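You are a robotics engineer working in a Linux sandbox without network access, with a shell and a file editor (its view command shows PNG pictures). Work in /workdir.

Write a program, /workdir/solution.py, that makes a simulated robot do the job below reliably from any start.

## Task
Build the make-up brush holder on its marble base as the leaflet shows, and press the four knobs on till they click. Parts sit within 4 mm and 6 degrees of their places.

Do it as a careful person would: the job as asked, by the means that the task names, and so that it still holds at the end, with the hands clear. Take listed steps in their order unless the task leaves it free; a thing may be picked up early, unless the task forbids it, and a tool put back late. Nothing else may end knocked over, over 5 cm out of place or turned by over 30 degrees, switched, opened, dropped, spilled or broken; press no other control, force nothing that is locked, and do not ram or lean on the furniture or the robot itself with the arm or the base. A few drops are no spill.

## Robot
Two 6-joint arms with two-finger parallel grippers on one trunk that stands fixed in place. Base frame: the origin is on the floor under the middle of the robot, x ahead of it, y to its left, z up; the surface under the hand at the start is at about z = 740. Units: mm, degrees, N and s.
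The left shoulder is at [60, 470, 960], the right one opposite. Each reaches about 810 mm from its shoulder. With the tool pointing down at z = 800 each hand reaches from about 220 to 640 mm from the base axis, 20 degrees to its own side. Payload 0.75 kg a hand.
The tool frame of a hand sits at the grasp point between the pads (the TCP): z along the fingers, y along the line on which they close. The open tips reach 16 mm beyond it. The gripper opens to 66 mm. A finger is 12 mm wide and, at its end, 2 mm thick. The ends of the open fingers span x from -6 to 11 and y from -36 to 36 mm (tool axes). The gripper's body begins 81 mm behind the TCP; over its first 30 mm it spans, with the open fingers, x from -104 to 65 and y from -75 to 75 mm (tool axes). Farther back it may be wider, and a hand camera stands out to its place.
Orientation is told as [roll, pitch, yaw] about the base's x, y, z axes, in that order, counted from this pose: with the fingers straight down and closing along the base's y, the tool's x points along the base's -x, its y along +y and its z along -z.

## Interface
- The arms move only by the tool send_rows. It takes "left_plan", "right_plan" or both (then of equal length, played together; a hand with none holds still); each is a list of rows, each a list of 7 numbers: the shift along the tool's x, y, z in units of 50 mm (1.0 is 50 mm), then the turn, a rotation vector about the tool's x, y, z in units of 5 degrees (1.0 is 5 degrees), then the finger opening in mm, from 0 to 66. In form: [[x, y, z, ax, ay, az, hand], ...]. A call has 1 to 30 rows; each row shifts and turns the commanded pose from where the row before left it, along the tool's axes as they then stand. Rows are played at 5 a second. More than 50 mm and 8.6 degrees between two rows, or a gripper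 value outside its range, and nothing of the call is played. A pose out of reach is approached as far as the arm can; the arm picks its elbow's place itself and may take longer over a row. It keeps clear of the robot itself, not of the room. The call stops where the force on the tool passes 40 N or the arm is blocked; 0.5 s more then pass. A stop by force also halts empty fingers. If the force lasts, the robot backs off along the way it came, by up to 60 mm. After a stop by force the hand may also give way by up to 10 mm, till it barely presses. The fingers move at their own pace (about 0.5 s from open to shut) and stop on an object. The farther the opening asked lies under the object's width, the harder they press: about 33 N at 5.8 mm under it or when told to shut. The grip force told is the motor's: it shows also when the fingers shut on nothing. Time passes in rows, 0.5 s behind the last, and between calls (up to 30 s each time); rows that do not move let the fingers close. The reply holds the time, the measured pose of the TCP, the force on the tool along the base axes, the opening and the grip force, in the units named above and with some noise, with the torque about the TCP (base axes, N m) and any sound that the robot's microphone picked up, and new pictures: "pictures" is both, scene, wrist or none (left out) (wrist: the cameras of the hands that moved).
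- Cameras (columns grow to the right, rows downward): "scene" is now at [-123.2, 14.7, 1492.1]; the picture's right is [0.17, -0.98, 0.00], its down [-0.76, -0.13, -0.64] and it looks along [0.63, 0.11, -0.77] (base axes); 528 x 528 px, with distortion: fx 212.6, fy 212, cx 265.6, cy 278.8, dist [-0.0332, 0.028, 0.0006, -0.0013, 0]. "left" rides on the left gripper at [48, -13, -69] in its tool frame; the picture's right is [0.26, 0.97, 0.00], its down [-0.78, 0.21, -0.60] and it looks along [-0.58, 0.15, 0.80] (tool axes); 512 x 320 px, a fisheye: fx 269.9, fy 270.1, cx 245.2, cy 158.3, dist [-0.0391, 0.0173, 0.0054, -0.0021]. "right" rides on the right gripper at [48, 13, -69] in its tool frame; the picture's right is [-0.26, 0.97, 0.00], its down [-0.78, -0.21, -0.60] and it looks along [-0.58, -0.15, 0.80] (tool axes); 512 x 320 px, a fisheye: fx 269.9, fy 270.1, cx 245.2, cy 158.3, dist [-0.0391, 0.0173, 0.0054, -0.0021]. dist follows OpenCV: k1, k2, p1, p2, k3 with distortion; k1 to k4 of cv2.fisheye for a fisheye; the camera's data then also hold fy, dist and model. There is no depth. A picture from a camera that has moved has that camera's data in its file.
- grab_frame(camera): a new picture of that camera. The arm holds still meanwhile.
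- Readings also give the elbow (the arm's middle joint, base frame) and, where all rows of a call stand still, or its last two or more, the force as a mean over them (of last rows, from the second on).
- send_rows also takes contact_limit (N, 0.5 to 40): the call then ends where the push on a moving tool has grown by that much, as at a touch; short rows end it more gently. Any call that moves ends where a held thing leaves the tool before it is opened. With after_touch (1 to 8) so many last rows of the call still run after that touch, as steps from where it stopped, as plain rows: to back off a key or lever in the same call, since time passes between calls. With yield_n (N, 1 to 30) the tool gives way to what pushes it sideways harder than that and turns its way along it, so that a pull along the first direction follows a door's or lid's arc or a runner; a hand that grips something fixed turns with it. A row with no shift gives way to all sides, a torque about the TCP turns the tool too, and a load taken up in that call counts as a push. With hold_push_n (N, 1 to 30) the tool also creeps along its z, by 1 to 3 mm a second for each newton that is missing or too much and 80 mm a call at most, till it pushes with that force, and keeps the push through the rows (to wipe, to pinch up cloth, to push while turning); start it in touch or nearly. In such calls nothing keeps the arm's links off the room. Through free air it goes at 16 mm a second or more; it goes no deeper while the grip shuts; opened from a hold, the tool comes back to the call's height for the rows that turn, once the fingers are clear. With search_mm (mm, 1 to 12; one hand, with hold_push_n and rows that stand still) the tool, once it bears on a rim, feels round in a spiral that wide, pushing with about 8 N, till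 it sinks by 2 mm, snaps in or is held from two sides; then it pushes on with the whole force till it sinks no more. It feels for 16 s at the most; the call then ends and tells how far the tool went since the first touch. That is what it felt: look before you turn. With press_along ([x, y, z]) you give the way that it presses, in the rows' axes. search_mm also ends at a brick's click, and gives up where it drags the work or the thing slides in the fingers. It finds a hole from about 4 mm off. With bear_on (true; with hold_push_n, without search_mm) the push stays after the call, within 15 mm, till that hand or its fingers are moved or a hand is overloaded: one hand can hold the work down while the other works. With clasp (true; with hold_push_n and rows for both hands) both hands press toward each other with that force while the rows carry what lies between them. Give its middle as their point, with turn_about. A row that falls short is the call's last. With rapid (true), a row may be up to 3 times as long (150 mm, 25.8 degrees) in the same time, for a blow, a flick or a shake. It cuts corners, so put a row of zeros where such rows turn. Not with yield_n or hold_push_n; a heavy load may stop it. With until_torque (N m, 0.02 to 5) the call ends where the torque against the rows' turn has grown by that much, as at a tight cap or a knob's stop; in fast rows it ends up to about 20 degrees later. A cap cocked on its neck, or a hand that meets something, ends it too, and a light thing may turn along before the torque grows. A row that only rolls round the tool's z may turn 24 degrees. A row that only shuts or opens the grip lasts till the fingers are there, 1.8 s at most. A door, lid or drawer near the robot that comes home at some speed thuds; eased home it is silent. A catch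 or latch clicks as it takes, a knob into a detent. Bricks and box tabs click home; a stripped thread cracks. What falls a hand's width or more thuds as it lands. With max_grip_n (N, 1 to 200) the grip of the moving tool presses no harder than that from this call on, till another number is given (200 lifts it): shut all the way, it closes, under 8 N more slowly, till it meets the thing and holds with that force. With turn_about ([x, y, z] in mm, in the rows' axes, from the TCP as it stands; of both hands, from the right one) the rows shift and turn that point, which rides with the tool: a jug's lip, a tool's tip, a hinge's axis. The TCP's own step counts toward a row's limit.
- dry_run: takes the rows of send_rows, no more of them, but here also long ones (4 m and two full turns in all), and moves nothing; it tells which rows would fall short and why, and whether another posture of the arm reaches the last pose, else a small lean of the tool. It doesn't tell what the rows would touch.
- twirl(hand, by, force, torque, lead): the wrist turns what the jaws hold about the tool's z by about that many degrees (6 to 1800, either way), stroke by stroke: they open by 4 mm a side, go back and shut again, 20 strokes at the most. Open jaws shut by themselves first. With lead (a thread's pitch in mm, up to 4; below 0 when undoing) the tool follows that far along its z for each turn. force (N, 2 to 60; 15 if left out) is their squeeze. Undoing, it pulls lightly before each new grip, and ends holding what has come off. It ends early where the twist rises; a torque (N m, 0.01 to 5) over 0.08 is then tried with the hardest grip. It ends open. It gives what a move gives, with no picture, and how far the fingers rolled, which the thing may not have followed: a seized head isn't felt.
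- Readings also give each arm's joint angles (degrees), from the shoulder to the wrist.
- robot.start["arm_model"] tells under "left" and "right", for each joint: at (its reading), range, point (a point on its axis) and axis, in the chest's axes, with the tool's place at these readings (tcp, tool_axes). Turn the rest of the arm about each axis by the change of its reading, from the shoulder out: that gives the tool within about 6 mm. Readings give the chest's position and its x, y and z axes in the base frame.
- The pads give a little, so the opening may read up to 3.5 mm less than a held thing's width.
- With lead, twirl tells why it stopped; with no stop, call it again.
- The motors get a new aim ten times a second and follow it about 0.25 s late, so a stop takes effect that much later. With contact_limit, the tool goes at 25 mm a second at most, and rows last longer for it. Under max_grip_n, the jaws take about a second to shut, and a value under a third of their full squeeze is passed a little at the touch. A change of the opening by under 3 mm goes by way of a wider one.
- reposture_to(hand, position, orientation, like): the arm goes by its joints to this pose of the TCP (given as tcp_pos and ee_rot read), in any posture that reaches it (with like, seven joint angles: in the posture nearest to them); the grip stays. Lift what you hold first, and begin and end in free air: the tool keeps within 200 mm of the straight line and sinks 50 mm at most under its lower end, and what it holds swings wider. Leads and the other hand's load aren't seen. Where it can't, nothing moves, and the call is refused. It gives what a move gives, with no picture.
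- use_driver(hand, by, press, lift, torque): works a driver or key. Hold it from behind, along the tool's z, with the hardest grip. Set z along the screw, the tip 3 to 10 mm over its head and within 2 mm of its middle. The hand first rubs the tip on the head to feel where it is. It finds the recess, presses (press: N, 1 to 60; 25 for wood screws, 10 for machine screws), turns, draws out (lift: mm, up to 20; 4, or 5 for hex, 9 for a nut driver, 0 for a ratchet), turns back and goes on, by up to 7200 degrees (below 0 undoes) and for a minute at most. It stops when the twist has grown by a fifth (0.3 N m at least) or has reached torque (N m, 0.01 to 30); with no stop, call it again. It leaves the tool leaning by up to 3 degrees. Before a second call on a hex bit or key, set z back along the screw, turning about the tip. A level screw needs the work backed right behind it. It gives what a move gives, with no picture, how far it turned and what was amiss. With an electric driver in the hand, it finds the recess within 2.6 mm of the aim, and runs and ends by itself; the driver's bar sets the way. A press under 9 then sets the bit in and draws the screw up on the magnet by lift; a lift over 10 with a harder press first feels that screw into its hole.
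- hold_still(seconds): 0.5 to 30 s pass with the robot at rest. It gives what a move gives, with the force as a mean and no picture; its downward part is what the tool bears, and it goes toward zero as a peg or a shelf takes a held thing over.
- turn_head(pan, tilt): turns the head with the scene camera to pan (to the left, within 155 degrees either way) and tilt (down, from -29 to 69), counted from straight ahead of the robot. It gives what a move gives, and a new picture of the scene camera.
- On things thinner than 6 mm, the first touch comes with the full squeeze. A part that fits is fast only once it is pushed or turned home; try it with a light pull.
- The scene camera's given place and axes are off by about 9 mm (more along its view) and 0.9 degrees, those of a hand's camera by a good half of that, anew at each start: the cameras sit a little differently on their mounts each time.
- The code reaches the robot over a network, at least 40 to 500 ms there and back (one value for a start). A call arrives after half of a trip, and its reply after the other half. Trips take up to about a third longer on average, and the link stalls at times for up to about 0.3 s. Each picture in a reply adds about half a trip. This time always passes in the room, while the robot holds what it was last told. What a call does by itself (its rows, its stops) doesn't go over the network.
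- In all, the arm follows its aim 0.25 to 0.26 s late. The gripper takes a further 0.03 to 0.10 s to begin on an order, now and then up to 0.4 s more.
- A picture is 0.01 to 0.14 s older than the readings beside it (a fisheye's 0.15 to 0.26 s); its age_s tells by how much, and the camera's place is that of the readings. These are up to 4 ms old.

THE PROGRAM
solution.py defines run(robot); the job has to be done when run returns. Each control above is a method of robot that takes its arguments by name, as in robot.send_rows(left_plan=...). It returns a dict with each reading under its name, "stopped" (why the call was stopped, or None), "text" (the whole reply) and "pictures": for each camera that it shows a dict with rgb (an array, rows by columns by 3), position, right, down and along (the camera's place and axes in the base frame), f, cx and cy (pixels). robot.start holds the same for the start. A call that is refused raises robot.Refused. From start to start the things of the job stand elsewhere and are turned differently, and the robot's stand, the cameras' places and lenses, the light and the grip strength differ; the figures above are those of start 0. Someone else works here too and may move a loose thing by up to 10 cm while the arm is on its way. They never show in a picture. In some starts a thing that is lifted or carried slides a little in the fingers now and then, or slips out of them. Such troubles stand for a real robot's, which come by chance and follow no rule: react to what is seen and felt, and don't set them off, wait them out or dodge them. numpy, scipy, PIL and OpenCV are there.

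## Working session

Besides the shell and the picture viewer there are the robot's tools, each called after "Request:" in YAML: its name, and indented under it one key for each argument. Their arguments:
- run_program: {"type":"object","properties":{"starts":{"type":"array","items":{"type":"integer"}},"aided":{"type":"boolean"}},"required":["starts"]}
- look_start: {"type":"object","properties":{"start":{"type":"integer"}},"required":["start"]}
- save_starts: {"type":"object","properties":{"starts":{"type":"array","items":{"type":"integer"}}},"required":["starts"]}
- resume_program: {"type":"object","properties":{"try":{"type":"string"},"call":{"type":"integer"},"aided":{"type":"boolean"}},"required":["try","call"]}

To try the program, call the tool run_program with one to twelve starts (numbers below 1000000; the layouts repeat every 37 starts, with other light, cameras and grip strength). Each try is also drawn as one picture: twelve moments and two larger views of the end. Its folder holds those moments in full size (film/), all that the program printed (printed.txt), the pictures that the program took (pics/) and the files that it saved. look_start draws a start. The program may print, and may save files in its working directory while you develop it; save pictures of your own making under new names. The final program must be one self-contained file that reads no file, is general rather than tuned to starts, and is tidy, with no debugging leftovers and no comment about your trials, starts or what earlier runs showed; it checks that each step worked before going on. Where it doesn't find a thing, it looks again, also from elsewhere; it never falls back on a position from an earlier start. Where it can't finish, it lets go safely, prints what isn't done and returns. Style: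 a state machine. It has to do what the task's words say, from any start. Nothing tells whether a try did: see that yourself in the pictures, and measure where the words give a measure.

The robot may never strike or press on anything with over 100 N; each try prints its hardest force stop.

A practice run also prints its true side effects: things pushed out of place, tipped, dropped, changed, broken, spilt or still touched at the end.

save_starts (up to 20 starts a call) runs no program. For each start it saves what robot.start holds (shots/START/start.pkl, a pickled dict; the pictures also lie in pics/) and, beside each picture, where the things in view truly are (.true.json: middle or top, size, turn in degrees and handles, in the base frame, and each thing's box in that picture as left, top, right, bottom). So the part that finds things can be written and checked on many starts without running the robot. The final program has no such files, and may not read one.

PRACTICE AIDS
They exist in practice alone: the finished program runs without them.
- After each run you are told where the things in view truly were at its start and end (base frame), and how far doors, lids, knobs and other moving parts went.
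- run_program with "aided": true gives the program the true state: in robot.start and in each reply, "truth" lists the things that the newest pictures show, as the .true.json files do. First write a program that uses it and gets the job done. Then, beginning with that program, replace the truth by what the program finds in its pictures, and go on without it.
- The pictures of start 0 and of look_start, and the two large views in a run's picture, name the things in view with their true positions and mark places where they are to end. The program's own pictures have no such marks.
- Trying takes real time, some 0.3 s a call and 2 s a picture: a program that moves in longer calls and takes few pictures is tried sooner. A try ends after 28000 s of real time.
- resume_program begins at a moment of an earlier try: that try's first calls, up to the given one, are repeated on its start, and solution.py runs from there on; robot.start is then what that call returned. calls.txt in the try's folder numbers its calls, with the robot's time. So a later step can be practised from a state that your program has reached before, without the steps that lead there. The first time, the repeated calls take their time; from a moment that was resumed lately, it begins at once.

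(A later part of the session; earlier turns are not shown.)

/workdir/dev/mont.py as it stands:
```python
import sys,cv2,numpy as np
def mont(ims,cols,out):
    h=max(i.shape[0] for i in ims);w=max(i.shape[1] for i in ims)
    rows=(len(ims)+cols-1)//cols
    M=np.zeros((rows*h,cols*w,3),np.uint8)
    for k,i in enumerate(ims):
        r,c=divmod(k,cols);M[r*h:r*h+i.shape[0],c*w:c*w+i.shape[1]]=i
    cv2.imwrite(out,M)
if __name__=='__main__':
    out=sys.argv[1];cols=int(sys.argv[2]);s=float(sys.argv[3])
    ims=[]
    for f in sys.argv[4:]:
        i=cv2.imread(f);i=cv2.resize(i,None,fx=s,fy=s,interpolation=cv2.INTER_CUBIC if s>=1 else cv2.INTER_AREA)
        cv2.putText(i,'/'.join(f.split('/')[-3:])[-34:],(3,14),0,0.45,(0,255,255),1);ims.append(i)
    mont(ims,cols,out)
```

Request:
run_program:
  starts: [32,33,34,35,36,125,130,148,149,152,154,163]

```text
start 32: the program ran to its end; ended at 1126 s after 733 calls; force stops 1, the hardest at 40 N; side effects: none; picture: runs/027_start32/film.png
truly, at the start (base frame, mm): marble base middle [381.0, 126.0, 748.0], turned -128.0 degrees; pink pane middle [479.0, 456.0, 795.0], turned 3.0 degrees; pink pane middle [481.0, 416.0, 795.0], turned 3.0 degrees; pink pane middle [483.0, 376.0, 795.0], turned 3.0 degrees; pink pane middle [485.0, 336.0, 795.0], turned 3.0 degrees; white divider middle [487.0, 297.0, 793.0], turned 3.0 degrees; teal divider middle [489.0, 257.0, 793.0], turned 3.0 degrees; grooved post middle [447.0, -37.0, 808.0], turned -97.0 degrees; grooved post middle [440.0, -92.0, 808.0], turned -97.0 degrees; grooved post middle [433.0, -148.0, 808.0], turned -97.0 degrees; grooved post middle [427.0, -204.0, 808.0], turned -97.0 degrees; top frame middle [344.0, -54.0,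 764.0], turned -97.0 degrees; pearl knob middle [535.0, -180.0, 749.0], turned 109.0 degrees; pearl knob middle [425.0, -258.0, 749.0], turned 177.0 degrees; pearl knob middle [555.0, -47.0, 749.0], turned -12.0 degrees; pearl knob middle [316.0, -362.0, 749.0], turned -14.0 degrees
truly, at the end (base frame, mm): marble base middle [292.0, 115.0, 748.0], turned -110.0 degrees; pink pane middle [251.0, 129.0, 799.0], turned -109.0 degrees; pink pane middle [307.0, 156.0, 799.0], turned -20.0 degrees; pink pane middle [278.0, 73.0, 799.0], turned -19.0 degrees; pink pane middle [334.0, 101.0, 799.0], turned -109.0 degrees; white divider middle [292.0, 114.0, 793.0], turned -20.0 degrees; teal divider middle [292.0, 114.0, 793.0], turned 70.0 degrees; grooved post middle [319.0, 59.0, 801.0], turned -19.0 degrees; grooved post middle [348.0, 142.0, 801.0], turned -110.0 degrees; grooved post middle [265.0, 171.0, 801.0], turned -109.0 degrees; grooved post middle [236.0, 88.0, 801.0], turned -19.0 degrees; top frame middle [292.0, 115.0, 844.0], turned -109.0 degrees; pearl knob middle [535.0, -180.0, 749.0], turned 109.0 degrees; pearl knob middle [319.0, 59.0, 856.0], turned -53.0 degrees; pearl knob middle [348.0, 142.0, 856.0], turned 9.0 degrees; pearl knob middle [265.0, 171.0, 856.0], turned -32.0 degrees
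Not done (the left arm was stopped: stopped in row 7 (right hand): the force on the tool passed its limit at 40 N (the readings are from after the stop) (hand on the other arm); the commanded pose is now the measured one): knob

start 33: the program ran to its end; ended at 761 s after 520 calls; force stops 0; side effects: none; picture: runs/027_start33/film.png
truly, at the start (base frame, mm): marble base middle [390.0, 122.0, 748.0], turned 153.0 degrees; pink pane middle [478.0, 461.0, 795.0], turned 22.0 degrees; pink pane middle [493.0, 424.0, 795.0], turned 22.0 degrees; pink pane middle [508.0, 387.0, 795.0], turned 22.0 degrees; pink pane middle [523.0, 350.0, 795.0], turned 22.0 degrees; white divider middle [539.0, 314.0, 793.0], turned 22.0 degrees; teal divider middle [554.0, 276.0, 793.0], turned 22.0 degrees; grooved post middle [585.0, -31.0, 808.0], turned -90.0 degrees; grooved post middle [585.0, -87.0, 808.0], turned -90.0 degrees; grooved post middle [585.0, -143.0, 808.0], turned -90.0 degrees; grooved post middle [585.0, -199.0, 808.0], turned -90.0 degrees; top frame middle [485.0, -60.0, 764.0], turned -90.0 degrees; pearl knob middle [353.0, -20.0, 749.0], turned -120.0 degrees; pearl knob middle [442.0, -151.0, 758.0], turned -53.0 degrees; pearl knob middle [531.0, -324.0, 749.0], turned -27.0 degrees; pearl knob middle [347.0, -189.0, 749.0], turned 8.0 degrees
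truly, at the end (base frame, mm): marble base middle [371.0, 95.0, 748.0], turned 156.0 degrees; pink pane middle [332.0, 113.0, 799.0], turned -114.0 degrees; pink pane middle [390.0, 135.0, 799.0], turned -25.0 degrees; pink pane middle [354.0, 54.0, 799.0], turned -25.0 degrees; pink pane middle [412.0, 76.0, 799.0], turned -114.0 degrees; white divider middle [372.0, 94.0, 793.0], turned -24.0 degrees; teal divider middle [371.0, 94.0, 793.0], turned 65.0 degrees; grooved post middle [430.0, 116.0, 801.0], turned -24.0 degrees; grooved post middle [349.0, 153.0, 801.0], turned -24.0 degrees; grooved post middle [393.0, 36.0, 801.0], turned -24.0 degrees; grooved post middle [313.0, 73.0, 801.0], turned -25.0 degrees; top frame middle [371.0, 95.0, 844.0], turned -115.0 degrees; pearl knob middle [349.0, 153.0, 856.0], turned -174.0 degrees; pearl knob middle [430.0, 116.0, 856.0], turned -88.0 degrees; pearl knob middle [313.0, 73.0, 856.0], turned -61.0 degrees; pearl knob middle [393.0, 36.0, 856.0], turned -47.0 degrees
The holder is built.

start 34: the program ran to its end; ended at 856 s after 536 calls; force stops 0; side effects: none; picture: runs/027_start34/film.png
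truly, at the start (base frame, mm): marble base middle [525.0, 224.0, 748.0], turned 11.0 degrees; pink pane middle [375.0, 570.0, 795.0], turned 4.0 degrees; pink pane middle [378.0, 530.0, 795.0], turned 4.0 degrees; pink pane middle [381.0, 490.0, 795.0], turned 4.0 degrees; pink pane middle [384.0, 450.0, 795.0], turned 4.0 degrees; white divider middle [387.0, 411.0, 793.0], turned 4.0 degrees; teal divider middle [390.0, 371.0, 793.0], turned 4.0 degrees; grooved post middle [485.0, 69.0, 808.0], turned -90.0 degrees; grooved post middle [485.0, 13.0, 808.0], turned -90.0 degrees; grooved post middle [485.0, -43.0, 808.0], turned -90.0 degrees; grooved post middle [485.0, -99.0, 808.0], turned -90.0 degrees; top frame middle [385.0, 40.0, 764.0], turned -90.0 degrees; pearl knob middle [289.0, -153.0, 749.0], turned -130.0 degrees; pearl knob middle [563.0, -198.0, 749.0], turned -86.0 degrees; pearl knob middle [384.0, 223.0, 749.0], turned -114.0 degrees; pearl knob middle [513.0, -274.0, 749.0], turned -63.0 degrees
truly, at the end (base frame, mm): marble base middle [270.0, 191.0, 748.0], turned -6.0 degrees; pink pane middle [274.0, 236.0, 799.0], turned -6.0 degrees; pink pane middle [226.0, 195.0, 799.0], turned -95.0 degrees; pink pane middle [314.0, 186.0, 799.0], turned -96.0 degrees; pink pane middle [266.0, 147.0, 799.0], turned -6.0 degrees; white divider middle [270.0, 191.0, 793.0], turned -96.0 degrees; teal divider middle [271.0, 191.0, 793.0], turned 174.0 degrees; grooved post middle [309.0, 143.0, 801.0], turned 174.0 degrees; grooved post middle [222.0, 152.0, 801.0], turned -6.0 degrees; grooved post middle [318.0, 231.0, 801.0], turned -96.0 degrees; grooved post middle [230.0, 240.0, 801.0], turned -96.0 degrees; top frame middle [270.0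, 191.0, 844.0], turned 84.0 degrees; pearl knob middle [289.0, -153.0, 749.0], turned -130.0 degrees; pearl knob middle [563.0, -198.0, 749.0], turned -86.0 degrees; pearl knob middle [519.0, 366.0, 749.0], turned -154.0 degrees; pearl knob middle [513.0, -274.0, 749.0], turned -63.0 degrees
Not done (the knob may lie on its side): knob, knob, knob, knob

start 35: the program ran to its end; ended at 772 s after 520 calls; force stops 0; side effects: none; picture: runs/027_start35/film.png
truly, at the start (base frame, mm): marble base middle [351.0, 83.0, 748.0], turned -99.0 degrees; pink pane middle [391.0, 411.0, 795.0], turned 19.0 degrees; pink pane middle [404.0, 374.0, 795.0], turned 19.0 degrees; pink pane middle [417.0, 336.0, 795.0], turned 19.0 degrees; pink pane middle [430.0, 298.0, 795.0], turned 19.0 degrees; white divider middle [443.0, 261.0, 793.0], turned 19.0 degrees; teal divider middle [456.0, 223.0, 793.0], turned 19.0 degrees; grooved post middle [535.0, -81.0, 808.0], turned -90.0 degrees; grooved post middle [535.0, -137.0, 808.0], turned -90.0 degrees; grooved post middle [535.0, -193.0, 808.0], turned -90.0 degrees; grooved post middle [535.0, -249.0, 808.0], turned -90.0 degrees; top frame middle [435.0, -110.0, 764.0], turned -90.0 degrees; pearl knob middle [629.0, -153.0, 749.0], turned -55.0 degrees; pearl knob middle [606.0, -39.0, 749.0], turned 90.0 degrees; pearl knob middle [384.0, -347.0, 749.0], turned 109.0 degrees; pearl knob middle [353.0, -56.0, 749.0], turned -5.0 degrees
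truly, at the end (base frame, mm): marble base middle [351.0, 83.0, 748.0], turned -99.0 degrees; pink pane middle [308.0, 90.0, 799.0], turned -100.0 degrees; pink pane middle [358.0, 126.0, 799.0], turned -10.0 degrees; pink pane middle [344.0, 39.0, 799.0], turned -10.0 degrees; pink pane middle [395.0, 75.0, 799.0], turned -99.0 degrees; white divider middle [351.0, 82.0, 793.0], turned -9.0 degrees; teal divider middle [351.0, 82.0, 793.0], turned 81.0 degrees; grooved post middle [402.0, 119.0, 801.0], turned -9.0 degrees; grooved post middle [315.0, 133.0, 801.0], turned -100.0 degrees; grooved post middle [387.0, 32.0, 801.0], turned -9.0 degrees; grooved post middle [301.0, 46.0, 801.0], turned -100.0 degrees; top frame middle [351.0, 82.0, 844.0], turned -100.0 degrees; pearl knob middle [301.0, 46.0, 856.0], turned -34.0 degrees; pearl knob middle [387.0, 32.0, 856.0], turned 71.0 degrees; pearl knob middle [402.0, 119.0, 856.0], turned -110.0 degrees; pearl knob middle [315.0, 133.0, 856.0], turned 56.0 degrees
The holder is built.

start 36: the program ran to its end; ended at 1172 s after 795 calls; force stops 1, the hardest at 40 N; side effects: none; picture: runs/027_start36/film.png
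truly, at the start (base frame, mm): marble base middle [514.0, 90.0, 748.0], turned -99.0 degrees; pink pane middle [530.0, 421.0, 795.0], turned -8.0 degrees; pink pane middle [525.0, 382.0, 795.0], turned -8.0 degrees; pink pane middle [519.0, 342.0, 795.0], turned -8.0 degrees; pink pane middle [513.0, 303.0, 795.0], turned -8.0 degrees; white divider middle [507.0, 263.0, 793.0], turned -8.0 degrees; teal divider middle [502.0, 224.0, 793.0], turned -8.0 degrees; grooved post middle [535.0, -81.0, 808.0], turned -90.0 degrees; grooved post middle [535.0, -137.0, 808.0], turned -90.0 degrees; grooved post middle [535.0, -193.0, 808.0], turned -90.0 degrees; grooved post middle [535.0, -249.0, 808.0], turned -90.0 degrees; top frame middle [435.0, -110.0, 764.0], turned -90.0 degrees; pearl knob middle [616.0, -99.0, 749.0], turned 19.0 degrees; pearl knob middle [266.0, -92.0, 749.0], turned 2.0 degrees; pearl knob middle [348.0, 31.0, 749.0], turned -69.0 degrees; pearl knob middle [328.0, -100.0, 749.0], turned 101.0 degrees
truly, at the end (base frame, mm): marble base middle [372.0, 46.0, 748.0], turned -98.0 degrees; pink pane middle [377.0, 90.0, 799.0], turned -7.0 degrees; pink pane middle [328.0, 51.0, 799.0], turned -97.0 degrees; pink pane middle [416.0, 40.0, 799.0], turned -98.0 degrees; pink pane middle [366.0, 2.0, 799.0], turned -7.0 degrees; white divider middle [372.0, 46.0, 793.0], turned -8.0 degrees; teal divider middle [372.0, 45.0, 793.0], turned 83.0 degrees; grooved post middle [421.0, 84.0, 801.0], turned -7.0 degrees; grooved post middle [334.0, 96.0, 801.0], turned -8.0 degrees; grooved post middle [409.0, -4.0, 801.0], turned -8.0 degrees; grooved post middle [322.0, 8.0, 801.0], turned -8.0 degrees; top frame middle [372.0, 46.0, 844.0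], turned -8.0 degrees; pearl knob middle [421.0, 84.0, 856.0], turned 32.0 degrees; pearl knob middle [259.0, -101.0, 749.0], turned 7.0 degrees; pearl knob middle [334.0, 96.0, 856.0], turned -138.0 degrees; pearl knob middle [409.0, -4.0, 856.0], turned 115.0 degrees
Not done (the left arm was stopped: stopped in row 7 (right hand): the force on the tool passed its limit at 40 N (the readings are from after the stop) (hand on the other arm); the commanded pose is now the measured one): knob

start 125: the program ran to its end; ended at 1094 s after 584 calls; force stops 0; side effects: none; picture: runs/027_start125/film.png
truly, at the start (base frame, mm): marble base middle [535.0, 90.0, 748.0], turned -78.0 degrees; pink pane middle [484.0, 415.0, 795.0], turned 10.0 degrees; pink pane middle [491.0, 376.0, 795.0], turned 10.0 degrees; pink pane middle [498.0, 336.0, 795.0], turned 10.0 degrees; pink pane middle [506.0, 297.0, 795.0], turned 10.0 degrees; white divider middle [513.0, 258.0, 793.0], turned 10.0 degrees; teal divider middle [520.0, 219.0, 793.0], turned 10.0 degrees; grooved post middle [535.0, -81.0, 808.0], turned -90.0 degrees; grooved post middle [535.0, -137.0, 808.0], turned -90.0 degrees; grooved post middle [535.0, -193.0, 808.0], turned -90.0 degrees; grooved post middle [535.0, -249.0, 808.0], turned -90.0 degrees; top frame middle [435.0, -110.0, 764.0], turned -90.0 degrees; pearl knob middle [280.0, 105.0, 749.0], turned 157.0 degrees; pearl knob middle [510.0, -287.0, 758.0], turned -152.0 degrees; pearl knob middle [325.0, -265.0, 749.0], turned -8.0 degrees; post board middle [463.0, -165.0, 751.0], turned -90.0 degrees
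truly, at the end (base frame, mm): marble base middle [378.0, 49.0, 748.0], turned -96.0 degrees; pink pane middle [383.0, 93.0, 799.0], turned -6.0 degrees; pink pane middle [335.0, 54.0, 799.0], turned -96.0 degrees; pink pane middle [422.0, 45.0, 799.0], turned -96.0 degrees; pink pane middle [374.0, 5.0, 799.0], turned -6.0 degrees; white divider middle [379.0, 49.0, 793.0], turned -96.0 degrees; teal divider middle [379.0, 49.0, 793.0], turned 174.0 degrees; grooved post middle [427.0, 88.0, 801.0], turned -6.0 degrees; grooved post middle [339.0, 97.0, 801.0], turned -7.0 degrees; grooved post middle [418.0, 0.0, 801.0], turned -6.0 degrees; grooved post middle [330.0, 10.0, 801.0], turned -6.0 degrees; top frame middle [378.0, 49.0, 844.0], turned -96.0 degrees; pearl knob middle [418.0, 0.0, 856.0], turned 111.0 degrees; pearl knob middle [427.0, 88.0, 856.0], turned -178.0 degrees; pearl knob middle [339.0, 97.0, 856.0], turned -74.0 degrees; pearl knob middle [330.0, 10.0, 856.0], turned 146.0 degrees
The holder is built.

start 130: the program ran to its end; ended at 861 s after 566 calls; force stops 1, the hardest at 40 N; side effects: none; picture: runs/027_start130/film.png
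truly, at the start (base frame, mm): marble base middle [320.0, 65.0, 748.0], turned 10.0 degrees; pink pane middle [455.0, 402.0, 795.0], turned -7.0 degrees; pink pane middle [451.0, 363.0, 795.0], turned -7.0 degrees; pink pane middle [446.0, 323.0, 795.0], turned -7.0 degrees; pink pane middle [441.0, 283.0, 795.0], turned -7.0 degrees; white divider middle [437.0, 244.0, 793.0], turned -7.0 degrees; teal divider middle [432.0, 204.0, 793.0], turned -7.0 degrees; grooved post middle [422.0, -76.0, 808.0], turned -75.0 degrees; grooved post middle [437.0, -130.0, 808.0], turned -75.0 degrees; grooved post middle [451.0, -184.0, 808.0], turned -75.0 degrees; grooved post middle [465.0, -238.0, 808.0], turned -75.0 degrees; top frame middle [333.0, -129.0, 764.0], turned -75.0 degrees; pearl knob middle [440.0, 39.0, 749.0], turned -118.0 degrees; pearl knob middle [317.0, -270.0, 758.0], turned -5.0 degrees; pearl knob middle [395.0, -47.0, 758.0], turned 177.0 degrees; pearl knob middle [517.0, -300.0, 749.0], turned 126.0 degrees
truly, at the end (base frame, mm): marble base middle [320.0, 65.0, 748.0], turned 10.0 degrees; pink pane middle [312.0, 108.0, 799.0], turned 10.0 degrees; pink pane middle [277.0, 57.0, 799.0], turned -80.0 degrees; pink pane middle [363.0, 73.0, 799.0], turned -80.0 degrees; pink pane middle [328.0, 22.0, 799.0], turned 10.0 degrees; white divider middle [320.0, 64.0, 793.0], turned -80.0 degrees; teal divider middle [320.0, 64.0, 793.0], turned -170.0 degrees; grooved post middle [371.0, 29.0, 801.0], turned -80.0 degrees; grooved post middle [355.0, 116.0, 801.0], turned -80.0 degrees; grooved post middle [269.0, 100.0, 801.0], turned -80.0 degrees; grooved post middle [284.0, 13.0, 801.0], turned -80.0 degrees; top frame middle [319.0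, 64.0, 844.0], turned 10.0 degrees; pearl knob middle [371.0, 29.0, 856.0], turned -127.0 degrees; pearl knob middle [269.0, 100.0, 856.0], turned 105.0 degrees; pearl knob middle [355.0, 116.0, 858.0], turned -124.0 degrees; pearl knob middle [284.0, 13.0, 856.0], turned 176.0 degrees
The holder is built.

start 148: the program ran to its end; ended at 913 s after 582 calls; force stops 0; side effects: none; picture: runs/027_start148/film.png
truly, at the start (base frame, mm): marble base middle [515.0, 76.0, 748.0], turned -106.0 degrees; pink pane middle [472.0, 420.0, 795.0], turned -9.0 degrees; pink pane middle [466.0, 381.0, 795.0], turned -9.0 degrees; pink pane middle [459.0, 341.0, 795.0], turned -9.0 degrees; pink pane middle [453.0, 302.0, 795.0], turned -9.0 degrees; white divider middle [447.0, 262.0, 793.0], turned -9.0 degrees; teal divider middle [441.0, 223.0, 793.0], turned -9.0 degrees; grooved post middle [535.0, -81.0, 808.0], turned -90.0 degrees; grooved post middle [535.0, -137.0, 808.0], turned -90.0 degrees; grooved post middle [535.0, -193.0, 808.0], turned -90.0 degrees; grooved post middle [535.0, -249.0, 808.0], turned -90.0 degrees; top frame middle [435.0, -110.0, 764.0], turned -90.0 degrees; pearl knob middle [681.0, -201.0, 749.0], turned -51.0 degrees; pearl knob middle [498.0, -310.0, 749.0], turned 68.0 degrees; pearl knob middle [336.0, 92.0, 749.0], turned -127.0 degrees; pearl knob middle [353.0, -81.0, 749.0], turned -77.0 degrees
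truly, at the end (base frame, mm): marble base middle [374.0, 57.0, 748.0], turned -106.0 degrees; pink pane middle [331.0, 69.0, 799.0], turned -105.0 degrees; pink pane middle [386.0, 99.0, 799.0], turned -16.0 degrees; pink pane middle [362.0, 14.0, 799.0], turned -16.0 degrees; pink pane middle [416.0, 45.0, 799.0], turned -105.0 degrees; white divider middle [374.0, 56.0, 793.0], turned -15.0 degrees; teal divider middle [374.0, 56.0, 793.0], turned 75.0 degrees; grooved post middle [428.0, 87.0, 801.0], turned -15.0 degrees; grooved post middle [343.0, 111.0, 801.0], turned -16.0 degrees; grooved post middle [404.0, 2.0, 801.0], turned -16.0 degrees; grooved post middle [320.0, 26.0, 801.0], turned -105.0 degrees; top frame middle [373.0, 56.0, 844.0], turned -106.0 degrees; pearl knob middle [320.0, 26.0, 856.0], turned -47.0 degrees; pearl knob middle [343.0, 111.0, 856.0], turned 32.0 degrees; pearl knob middle [404.0, 2.0, 856.0], turned 117.0 degrees; pearl knob middle [428.0, 87.0, 856.0], turned -11.0 degrees
The holder is built.

start 149: the program ran to its end; ended at 774 s after 522 calls; force stops 0; side effects: none; picture: runs/027_start149/film.png
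truly, at the start (base frame, mm): marble base middle [406.0, 120.0, 748.0], turned 126.0 degrees; pink pane middle [372.0, 460.0, 795.0], turned 8.0 degrees; pink pane middle [377.0, 420.0, 795.0], turned 8.0 degrees; pink pane middle [382.0, 381.0, 795.0], turned 8.0 degrees; pink pane middle [388.0, 341.0, 795.0], turned 8.0 degrees; white divider middle [393.0, 301.0, 793.0], turned 8.0 degrees; teal divider middle [399.0, 262.0, 793.0], turned 8.0 degrees; grooved post middle [490.0, -28.0, 808.0], turned -89.0 degrees; grooved post middle [490.0, -84.0, 808.0], turned -89.0 degrees; grooved post middle [491.0, -140.0, 808.0], turned -89.0 degrees; grooved post middle [491.0, -196.0, 808.0], turned -89.0 degrees; top frame middle [390.0, -58.0, 764.0], turned -89.0 degrees; pearl knob middle [328.0, -193.0, 758.0], turned 70.0 degrees; pearl knob middle [275.0, -149.0, 749.0], turned -21.0 degrees; pearl knob middle [546.0, 65.0, 749.0], turned 144.0 degrees; pearl knob middle [673.0, -137.0, 749.0], turned -178.0 degrees
truly, at the end (base frame, mm): marble base middle [304.0, 108.0, 748.0], turned 153.0 degrees; pink pane middle [265.0, 128.0, 799.0], turned -117.0 degrees; pink pane middle [325.0, 147.0, 799.0], turned -27.0 degrees; pink pane middle [284.0, 68.0, 799.0], turned -28.0 degrees; pink pane middle [343.0, 87.0, 799.0], turned -117.0 degrees; white divider middle [304.0, 107.0, 793.0], turned -27.0 degrees; teal divider middle [304.0, 107.0, 793.0], turned -117.0 degrees; grooved post middle [285.0, 167.0, 801.0], turned -27.0 degrees; grooved post middle [363.0, 127.0, 801.0], turned -117.0 degrees; grooved post middle [244.0, 89.0, 801.0], turned -28.0 degrees; grooved post middle [323.0, 48.0, 801.0], turned 63.0 degrees; top frame middle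 [303.0, 107.0, 844.0], turned -118.0 degrees; pearl knob middle [363.0, 126.0, 856.0], turned 171.0 degrees; pearl knob middle [245.0, 89.0, 856.0], turned -107.0 degrees; pearl knob middle [323.0, 48.0, 856.0], turned 177.0 degrees; pearl knob middle [285.0, 167.0, 856.0], turned -164.0 degrees
The holder is built.

start 152: the program ran to its end; ended at 894 s after 586 calls; force stops 0; side effects: none; picture: runs/027_start152/film.png
truly, at the start (base frame, mm): marble base middle [401.0, 61.0, 748.0], turned 67.0 degrees; pink pane middle [306.0, 412.0, 795.0], turned 6.0 degrees; pink pane middle [310.0, 372.0, 795.0], turned 6.0 degrees; pink pane middle [314.0, 332.0, 795.0], turned 6.0 degrees; pink pane middle [318.0, 292.0, 795.0], turned 6.0 degrees; white divider middle [322.0, 253.0, 793.0], turned 6.0 degrees; teal divider middle [326.0, 213.0, 793.0], turned 6.0 degrees; grooved post middle [430.0, -88.0, 808.0], turned -91.0 degrees; grooved post middle [429.0, -144.0, 808.0], turned -91.0 degrees; grooved post middle [428.0, -200.0, 808.0], turned -91.0 degrees; grooved post middle [427.0, -256.0, 808.0], turned -91.0 degrees; top frame middle [330.0, -115.0, 764.0], turned -91.0 degrees; pearl knob middle [292.0, -223.0, 758.0], turned 46.0 degrees; pearl knob middle [520.0, -169.0, 749.0], turned -92.0 degrees; pearl knob middle [510.0, 60.0, 749.0], turned -124.0 degrees; pearl knob middle [588.0, -194.0, 749.0], turned 72.0 degrees
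truly, at the end (base frame, mm): marble base middle [370.0, 60.0, 748.0], turned 68.0 degrees; pink pane middle [329.0, 76.0, 799.0], turned -112.0 degrees; pink pane middle [387.0, 100.0, 799.0], turned -22.0 degrees; pink pane middle [354.0, 19.0, 799.0], turned -23.0 degrees; pink pane middle [410.0, 43.0, 799.0], turned -112.0 degrees; white divider middle [371.0, 59.0, 793.0], turned 158.0 degrees; teal divider middle [370.0, 59.0, 793.0], turned 68.0 degrees; grooved post middle [427.0, 84.0, 801.0], turned -112.0 degrees; grooved post middle [346.0, 117.0, 801.0], turned -22.0 degrees; grooved post middle [394.0, 2.0, 801.0], turned -22.0 degrees; grooved post middle [313.0, 36.0, 801.0], turned -112.0 degrees; top frame middle [370.0, 59.0, 844.0], turned 67.0 degrees; pearl knob middle [427.0, 84.0, 856.0], turned -46.0 degrees; pearl knob middle [313.0, 36.0, 856.0], turned -65.0 degrees; pearl knob middle [394.0, 2.0, 856.0], turned -16.0 degrees; pearl knob middle [346.0, 117.0, 856.0], turned 60.0 degrees
The holder is built.

start 154: the program ran to its end; ended at 263 s after 166 calls; force stops 0; side effects: none; picture: runs/027_start154/film.png
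truly, at the start (base frame, mm): marble base middle [395.0, 82.0, 748.0], turned -111.0 degrees; pink pane middle [336.0, 413.0, 795.0], turned -1.0 degrees; pink pane middle [335.0, 373.0, 795.0], turned -1.0 degrees; pink pane middle [334.0, 333.0, 795.0], turned -1.0 degrees; pink pane middle [333.0, 293.0, 795.0], turned -1.0 degrees; white divider middle [333.0, 253.0, 793.0], turned -1.0 degrees; teal divider middle [332.0, 213.0, 793.0], turned -1.0 degrees; grooved post middle [435.0, -81.0, 808.0], turned -90.0 degrees; grooved post middle [435.0, -137.0, 808.0], turned -90.0 degrees; grooved post middle [435.0, -193.0, 808.0], turned -90.0 degrees; grooved post middle [435.0, -249.0, 808.0], turned -90.0 degrees; top frame middle [335.0, -110.0, 764.0], turned -90.0 degrees; pearl knob middle [530.0, -165.0, 749.0], turned -141.0 degrees; pearl knob middle [409.0, -28.0, 749.0], turned 76.0 degrees; pearl knob middle [263.0, 30.0, 749.0], turned -19.0 degrees; pearl knob middle [280.0, -234.0, 758.0], turned -79.0 degrees
truly, at the end (base frame, mm): marble base middle [372.0, 85.0, 748.0], turned -117.0 degrees; pink pane middle [334.0, 423.0, 795.0], turned -1.0 degrees; pink pane middle [334.0, 383.0, 795.0], turned -1.0 degrees; pink pane middle [333.0, 343.0, 795.0], turned -1.0 degrees; pink pane middle [332.0, 298.0, 795.0], turned -1.0 degrees; white divider middle [397.0, 128.0, 758.0], turned -27.0 degrees; teal divider middle [335.0, 254.0, 766.0], turned 0.0 degrees; grooved post middle [435.0, -81.0, 808.0], turned -90.0 degrees; grooved post middle [435.0, -137.0, 808.0], turned -90.0 degrees; grooved post middle [435.0, -193.0, 808.0], turned -90.0 degrees; grooved post middle [435.0, -249.0, 808.0], turned -90.0 degrees; top frame middle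 [335.0, -110.0, 764.0], turned -90.0 degrees; pearl knob middle [530.0, -165.0, 749.0], turned -141.0 degrees; pearl knob middle [409.0, -28.0, 749.0], turned 76.0 degrees; pearl knob middle [263.0, 30.0, 749.0], turned -19.0 degrees; pearl knob middle [280.0, -234.0, 758.0], turned -79.0 degrees
Not done (no place from which the right hand can look): teal divider, post, post, post, post, pink pane, pink pane, pink pane, pink pane, top frame, knob, knob, knob, knob

start 163: the program ran to its end; ended at 819 s after 538 calls; force stops 0; side effects: none; picture: runs/027_start163/film.png
truly, at the start (base frame, mm): marble base middle [459.0, 75.0, 748.0], turned -79.0 degrees; pink pane middle [426.0, 401.0, 795.0], turned 20.0 degrees; pink pane middle [440.0, 364.0, 795.0], turned 20.0 degrees; pink pane middle [453.0, 326.0, 795.0], turned 20.0 degrees; pink pane middle [467.0, 288.0, 795.0], turned 20.0 degrees; white divider middle [480.0, 251.0, 793.0], turned 20.0 degrees; teal divider middle [494.0, 213.0, 793.0], turned 20.0 degrees; grooved post middle [516.0, -78.0, 808.0], turned -89.0 degrees; grooved post middle [516.0, -134.0, 808.0], turned -89.0 degrees; grooved post middle [517.0, -190.0, 808.0], turned -89.0 degrees; grooved post middle [517.0, -246.0, 808.0], turned -89.0 degrees; top frame middle [416.0, -108.0, 764.0], turned -89.0 degrees; pearl knob middle [505.0, -357.0, 749.0], turned -1.0 degrees; pearl knob middle [291.0, -311.0, 749.0], turned 0.0 degrees; pearl knob middle [601.0, 76.0, 749.0], turned 161.0 degrees; post board middle [444.0, -162.0, 751.0], turned -89.0 degrees
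truly, at the end (base frame, mm): marble base middle [334.0, 45.0, 748.0], turned -77.0 degrees; pink pane middle [324.0, 87.0, 799.0], turned 13.0 degrees; pink pane middle [291.0, 35.0, 799.0], turned -77.0 degrees; pink pane middle [377.0, 54.0, 799.0], turned -77.0 degrees; pink pane middle [344.0, 2.0, 799.0], turned 13.0 degrees; white divider middle [334.0, 44.0, 793.0], turned -77.0 degrees; teal divider middle [335.0, 44.0, 793.0], turned -167.0 degrees; grooved post middle [366.0, 98.0, 801.0], turned 14.0 degrees; grooved post middle [281.0, 77.0, 801.0], turned 13.0 degrees; grooved post middle [387.0, 12.0, 801.0], turned -76.0 degrees; grooved post middle [301.0, -8.0, 801.0], turned 13.0 degrees; top frame middle [333.0, 44.0, 844.0], turned -77.0 degrees; pearl knob middle [281.0, 77.0, 856.0], turned 22.0 degrees; pearl knob middle [366.0, 98.0, 856.0], turned -56.0 degrees; pearl knob middle [387.0, 12.0, 856.0], turned 104.0 degrees; pearl knob middle [301.0, -8.0, 856.0], turned 50.0 degrees
The holder is built.
```

```bash
cd /workdir; python tmp/s.py 027 | cut -c1-330; for s in 32 36 130; do echo "--- $s"; grep -n -B14 -A3 "STOP stopped" runs/027_start$s/log.txt | cut -c1-150; done
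```

```text
027_start32 slide W1 T1 P1 P1 P1 P1 p1 p1 p1 p1 F1 K1 K1 <knob may lie on its side>@442 study:90 K1 < knob is not where it should be>@497+ <a part was not found>@544++++ HEARD None STOP stopped in row 7 (right hand): the force on @729 <left arm was stopped: stopped in row 7 (righ>@729 END 1126s
027_start33 slide W1 T1 P1 P1 P1 P1 p1 p1 p1 p1 F1 K1 K1 K1 K1 END 761s
027_start34 mv slide W4 T1 P1 P1 P1 P1 p1 p1 p1 p1 F1 <knob may lie on its side>@448 study:0 <knob may lie on its side>@461 study:0 <knob may lie on its side>@473 study:0 <knob may lie on its side>@484 study:0 <knob may lie on its side>@494 study:0 <knob may lie on its side>@505 study:0 <knob may lie on its side>@515 study:0 <kn
027_start35 W1 T2 P1 P1 P1 P1 p1 p1 p1 p1 F1 K1 K1 K1 K1 END 772s
027_start36 mv slide W1 T1 P1 P1 P1 P1 p1 p1 p1 p1 F1 K1 K2 K1 <a part was not found>@549++++++ HEARD None STOP stopped in row 7 (right hand): the force on @791 <left arm was stopped: stopped in row 7 (righ>@791 END 1172s
027_start125 <knob may lie on its side>@41 study:0 slide W1 T1 P2 P1 P1 P1 p1 p2 p1 p1 F1 <knob or its seat is out of reach>@431 < knob is not where it should be>@437 <knob or its seat is out of reach>@440 K1 < knob is not where it should be>@475 K1 K1 K1 END 1094s
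027_start130 W1 T1 P1 P1 P2 P1 p1 p1 p1 p1 F1 <fingers missed knob>@408 K1 HEARD pop STOP stopped in row 5 (left hand): the force on th@457 <left arm was stopped: stopped in row 5 (left>@457 K1 K1 <knob may lie on its side>@526 study:0 K1 END 861s
027_start148 mv slide W2 T1 P1 P1 P1 P1 p1 p1 p1 p1 F1 K1 K1 K1 K1 END 913s
027_start149 slide W1 T1 P1 P1 P1 P1 p1 p1 p1 p1 F1 K1 K1 < marble base is not where it should be>@462++ K2 K2 END 774s
027_start152 mv slide W1 T1 P1 P2 P2 P1 p1 p2 p1 p1 F1 K1 K1 K1 K2 END 894s
027_start154 <knob may lie on its side>@29 study:0 slide W1 <no place from which right hand can look>@153+++++++ END 263s
027_start163 slide W1 T1 P1 P1 P1 P1 p1 p1 p1 p1 F1 K1 K1 K1 K1 END 819s
--- 32
475-[697 1077s] note_knobs
476-[700 1083s] note_knobs
477-[700 1083s] TROUBLE Trouble('a part was not found')
478-[700 1083s] == recover
479-[703 1086s] note_knobs
480-[703 1086s] == survey
481-[706 1089s] note_knobs
482-[709 1093s] note_knobs
483-[712 1097s] note_knobs
484-[715 1101s] note_knobs
485-[718 1104s] note_knobs
486-[721 1108s] note_knobs
487-[724 1113s] note_knobs
488-[727 1117s] note_knobs
489:[729 1119s] HEARD None STOP stopped in row 7 (right hand): the force on the tool passed its limit at 40 N (the readings are from after the stop) (
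490-[729 1119s] TROUBLE Trouble('the left arm was stopped: stopped in row 7 (right hand): the force on the tool passed its limit at 40 N (the readings
491-[729 1119s] == give_up
492-[729 1119s] == finish
--- 36
486-[759 1124s] note_knobs
487-[762 1128s] note_knobs
488-[765 1134s] note_knobs
489-[765 1134s] TROUBLE Trouble('a part was not found')
490-[765 1134s] == recover
491-[765 1134s] == survey
492-[768 1137s] note_knobs
493-[771 1140s] note_knobs
494-[774 1145s] note_knobs
495-[777 1148s] note_knobs
496-[780 1151s] note_knobs
497-[783 1155s] note_knobs
498-[786 1160s] note_knobs
499-[789 1163s] note_knobs
500:[791 1166s] HEARD None STOP stopped in row 7 (right hand): the force on the tool passed its limit at 40 N (the readings are from after the stop) (
501-[791 1166s] TROUBLE Trouble('the left arm was stopped: stopped in row 7 (right hand): the force on the tool passed its limit at 40 N (the readings
502-[791 1166s] == give_up
503-[791 1166s] == finish
--- 130
331-[439 661s] hover [ 0.3  0.2 13.3 -0.3 -0.3  0.1]
332-[440 663s] press [-1.1 -0.3  2.4 -0.2  0.4  0. ]
333-[441 665s] HEARD snap STOP None
334-[441 665s] press [ 0.9  0.1  1.7 -0.  -0.2 -0.1]
335-       v127 marbl  l:0.78/12 r!0.00/0; knob  r:0.48/7 l:0.57/5; top  l:0.63/25 r:0.57/18;
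336-[442 665s] look [ 1.   0.4  1.3 -0.1 -0.3 -0.1] [0.5 0.4 0.3] [ 1.1 -0.7  0.8  0.  -0.   0.4]
337-[442 665s] == release knob 1
338-[445 670s] == check
339-       v129 marbl  l:0.80/12 r!0.00/0; knob  l:0.56/8 r:0.67/9;
340-   left at [ 0.7  0.4  1.   0.  -0.   0. ]
341-[447 672s] == survey
342-[447 672s] == place_base
343-[447 672s] == fetch
344-[447 672s] pick knob left [442.4  40.6 740. ] lean 0 tilt 25
345:[457 690s] HEARD pop STOP stopped in row 5 (left hand): the force on the tool passed its limit at 40 N (the readings are from after the stop); the
346-       v131 knob  l:0.61/9 l!0.27/11 l!0.26/9 l!0.25/8 l!0.32/9 l!0.35/9; knob  l:0.54/9 l!0.19/16 l!0.25/9 l!0.24/9 l!0.30/9 l!0.28/9;
347-[457 690s] TROUBLE Trouble('the left arm was stopped: stopped in row 5 (left hand): the force on the tool passed its limit at 40 N (the readings a
348-[457 690s] == recover
```

```bash
cd /workdir && awk '/== release white/{p=1} p' runs/027_start154/log.txt | head -48 | cut -c1-200
```

```text
[79 132s] == release white divider 1
[80 136s] press [  1.4   0.3  -1.7 -15.7  -0.4  -0.4]
[83 140s] == check
       v17 marbl  r:0.85/42 l:0.68/47; white #2 r!0.09/9 l!0.22/15 r!0.09/9 l:0.41/14 r!0.11/11 l!0.09/17;
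   left at [ -0.1  -0.4  -0.1 -14.2  -0.1   0. ]
[85 143s] == survey
[85 143s] == place_base
[85 143s] == fetch
[85 143s] pick teal divider left [339.2 213.  752.8] lean 1 tilt 0
       v19 teal  l:0.60/17; teal  l:0.62/21;
[95 156s] == carry
       v21 marbl  r:0.81/42 l:0.83/33; teal  l:0.61/11 r:0.69/13; white #4 r!0.07/7 l!0.16/12 r!0.08/8 l!0.16/13 r!0.12/8 l!0.21/6;
[98 161s] look [ 3.1 -0.7 91.9  0.1 -0.5  0.5] [0.5 0.3 0.5] [-0.2 -0.3  0.  13.6 -0.1  0. ]
[98 161s] == seat teal divider 0
[103 167s] hover [ -4.6   5.6  85.1   0.1 -11.4   0.3]
       v23 marbl  r:0.74/40 l:0.72/36; teal  l:0.62/10 r:0.67/13; white #2 r!0.12/9 l!0.19/15 r!0.17/7 l:0.48/9 r!0.17/6 l!0.13/15;
[104 168s] look [ -4.3   5.3  86.   -0.2 -11.6   0.5] [0.4 0.3 0.5] [-0.1  0.1 -0.4 22.6 -0.  -0. ]
[109 173s] hover [ -4.2   5.   85.6  -0.2 -11.6   0.5]
[111 176s] press [ -4.4   4.9  85.6  -0.1 -11.6   0.6]
[112 176s] press [ -4.4   4.8  85.5  -0.1 -11.6   0.6]
[113 178s] press [-4.5 10.8 69.5  0.6 -5.8  0. ]
       v25 marbl  r:0.81/41 l:0.78/34; teal  l:0.61/11 r:0.60/13; white #4 r!0.23/5 l!0.14/16 r!0.28/5 l!0.15/15 r!0.16/4 l!0.18/5;
[114 179s] look [-4.7 10.9 70.   0.5 -5.6 -0. ] [0.4 0.2 0.4] [-0.1 -0.   0.2 20.5 -0.   0. ]
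[115 186s] press [-7.  12.7 69.2  1.2 -9.1  0.2]
       v27 marbl  r:0.70/41 l:0.71/35; teal  l:0.64/10 r:0.60/13; white #2 r!0.07/7 l:0.28/15 r!0.31/6 l:0.43/9 r!0.20/4 l!0.14/14;
[116 186s] look [-7.3 12.6 69.4  1.2 -9.1  0.2] [0.4 0.2 0.5] [ 0.  -0.   0.  23.4  0.   0. ]
[116 186s] == seat teal divider 1
[121 192s] hover [-1.8 16.2 64.4  1.3 -9.6  0.2]
       v29 marbl  r:0.74/39 l:0.72/38; teal  l:0.61/10 r:0.64/13; white  r!0.10/8 l:0.39/9 r!0.09/7 l:0.40/9 r!0.22/5 l!0.16/14;
[122 193s] look [-1.7 16.  64.7  1.2 -9.7  0.1] [0.4 0.2 0.4] [-0.  -0.1  0.5 23.1 -0.   0. ]
[127 198s] hover [-2.1 15.5 64.5  1.2 -9.7  0.1]
[129 202s] press [-2.2 15.5 64.4  1.3 -9.7  0.2]
[131 204s] press [-2.3 15.4 64.3  1.3 -9.7  0.2]
[132 205s] press [-5.8 12.7 70.2  0.8 -6.2 -0.2]
       v31 marbl  r:0.82/41 l:0.75/35; teal  l:0.62/10 r:0.62/13; white #4 r!0.24/6 l!0.13/15 r!0.26/5 l!0.17/12 r!0.16/4 l!0.19/6;
[133 206s] look [-5.7 12.8 70.4  0.8 -6.  -0.3] [0.4 0.2 0.4] [-0.2 -0.   0.3 21.  -0.2 -0. ]
[134 212s] press [-8.  14.2 73.6  1.6 -9.  -0.1]
       v33 marbl  r:0.72/41 l:0.71/36; teal  l:0.62/11 r:0.65/13; white  r!0.10/8 l:0.28/14 r!0.26/6 l:0.41/9 r!0.22/4 l!0.20/13;
[135 213s] look [-8.2 14.1 74.   1.5 -9.2 -0.1] [0.4 0.2 0.4] [ 0.1  0.1  0.  17.4  0.  -0.1]
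[135 213s] == seat teal divider 2
[140 219s] hover [  1.5  18.8  68.    1.9 -10.8  -0.4]
       v35 marbl  r:0.75/39 l:0.65/31; teal  l:0.63/10 r:0.68/13; white  r!0.07/7 l:0.26/16 r!0.11/7 l:0.40/9 r!0.17/4 l!0.16/14;
[141 220s] look [  1.5  18.6  68.3   1.8 -10.8  -0.3] [0.4 0.2 0.4] [-0.1  0.3  0.  17.2 -0.  -0.2]
[146 225s] hover [  1.4  18.4  68.2   1.8 -10.9  -0.3]
[148 228s] press [  1.4  18.3  68.1   1.8 -10.9  -0.3]
[149 229s] press [  1.4  18.3  68.1   1.8 -10.9  -0.3]
[150 231s] press [-5.2 11.9 71.2  0.5 -5.7  0.2]
       v37 marbl  r:0.81/41 l:0.76/35; teal  l:0.61/11 r:0.60/13; white #4 r!0.22/6 l!0.14/15 r!0.25/5 l!0.25/15 r!0.13/4 l!0.17/7;
```

```bash
cd /workdir && awk '/pick white/{p=1} p' runs/027_start154/log.txt | head -22 | cut -c1-200;  python dev/mont.py /tmp/m.jpg 2 0.65 runs/027_start154/v0{15,16,17,18}.jpg
```

```text
[54 98s] pick white divider left [338.6 255.5 752.9] lean 1 tilt 0
       v11 white  l:0.77/18; white  l:0.75/20;
[66 114s] == carry
       v13 marbl  r:0.85/40 l:0.88/36; white #4 l:0.71/11 r:0.33/12 l:0.71/11 r!0.33/12 l:0.71/11 r!0.33/12;
[69 118s] look [-3.9 -1.6  9.5 -0.9  1.1  1.4] [1.1 1.7 1.4]
[69 118s] == seat white divider 0
[74 124s] hover [ 3.1 -2.1  9.4 -8.1 -3.9  0.1]
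[75 125s] press [ 4.5 -2.4  6.3 -8.2 -4.2  0.2]
[76 126s] press [ 4.2  4.8  4.4 -7.4 -4.1 -0.3]
[77 130s] press [-1.4 -2.8 -2.5 -0.3  0.  -0.1]
[78 132s] press [ 0.8  0.2 -2.2 -0.1 -0.  -0.1]
       v15 marbl  r:0.85/40 l!0.22/31 r:0.85/40 l!0.22/31 r:0.85/40 l!0.22/31; white  l:0.68/9 r:0.42/8;
[79 132s] look [ 1.4  0.7 -2.5  0.1  0.  -0.1] [1.1 1.6 1.3]
[79 132s] == release white divider 1
[80 136s] press [  1.4   0.3  -1.7 -15.7  -0.4  -0.4]
[83 140s] == check
       v17 marbl  r:0.85/42 l:0.68/47; white #2 r!0.09/9 l!0.22/15 r!0.09/9 l:0.41/14 r!0.11/11 l!0.09/17;
   left at [ -0.1  -0.4  -0.1 -14.2  -0.1   0. ]
[85 143s] == survey
[85 143s] == place_base
[85 143s] == fetch
[85 143s] pick teal divider left [339.2 213.  752.8] lean 1 tilt 0
```

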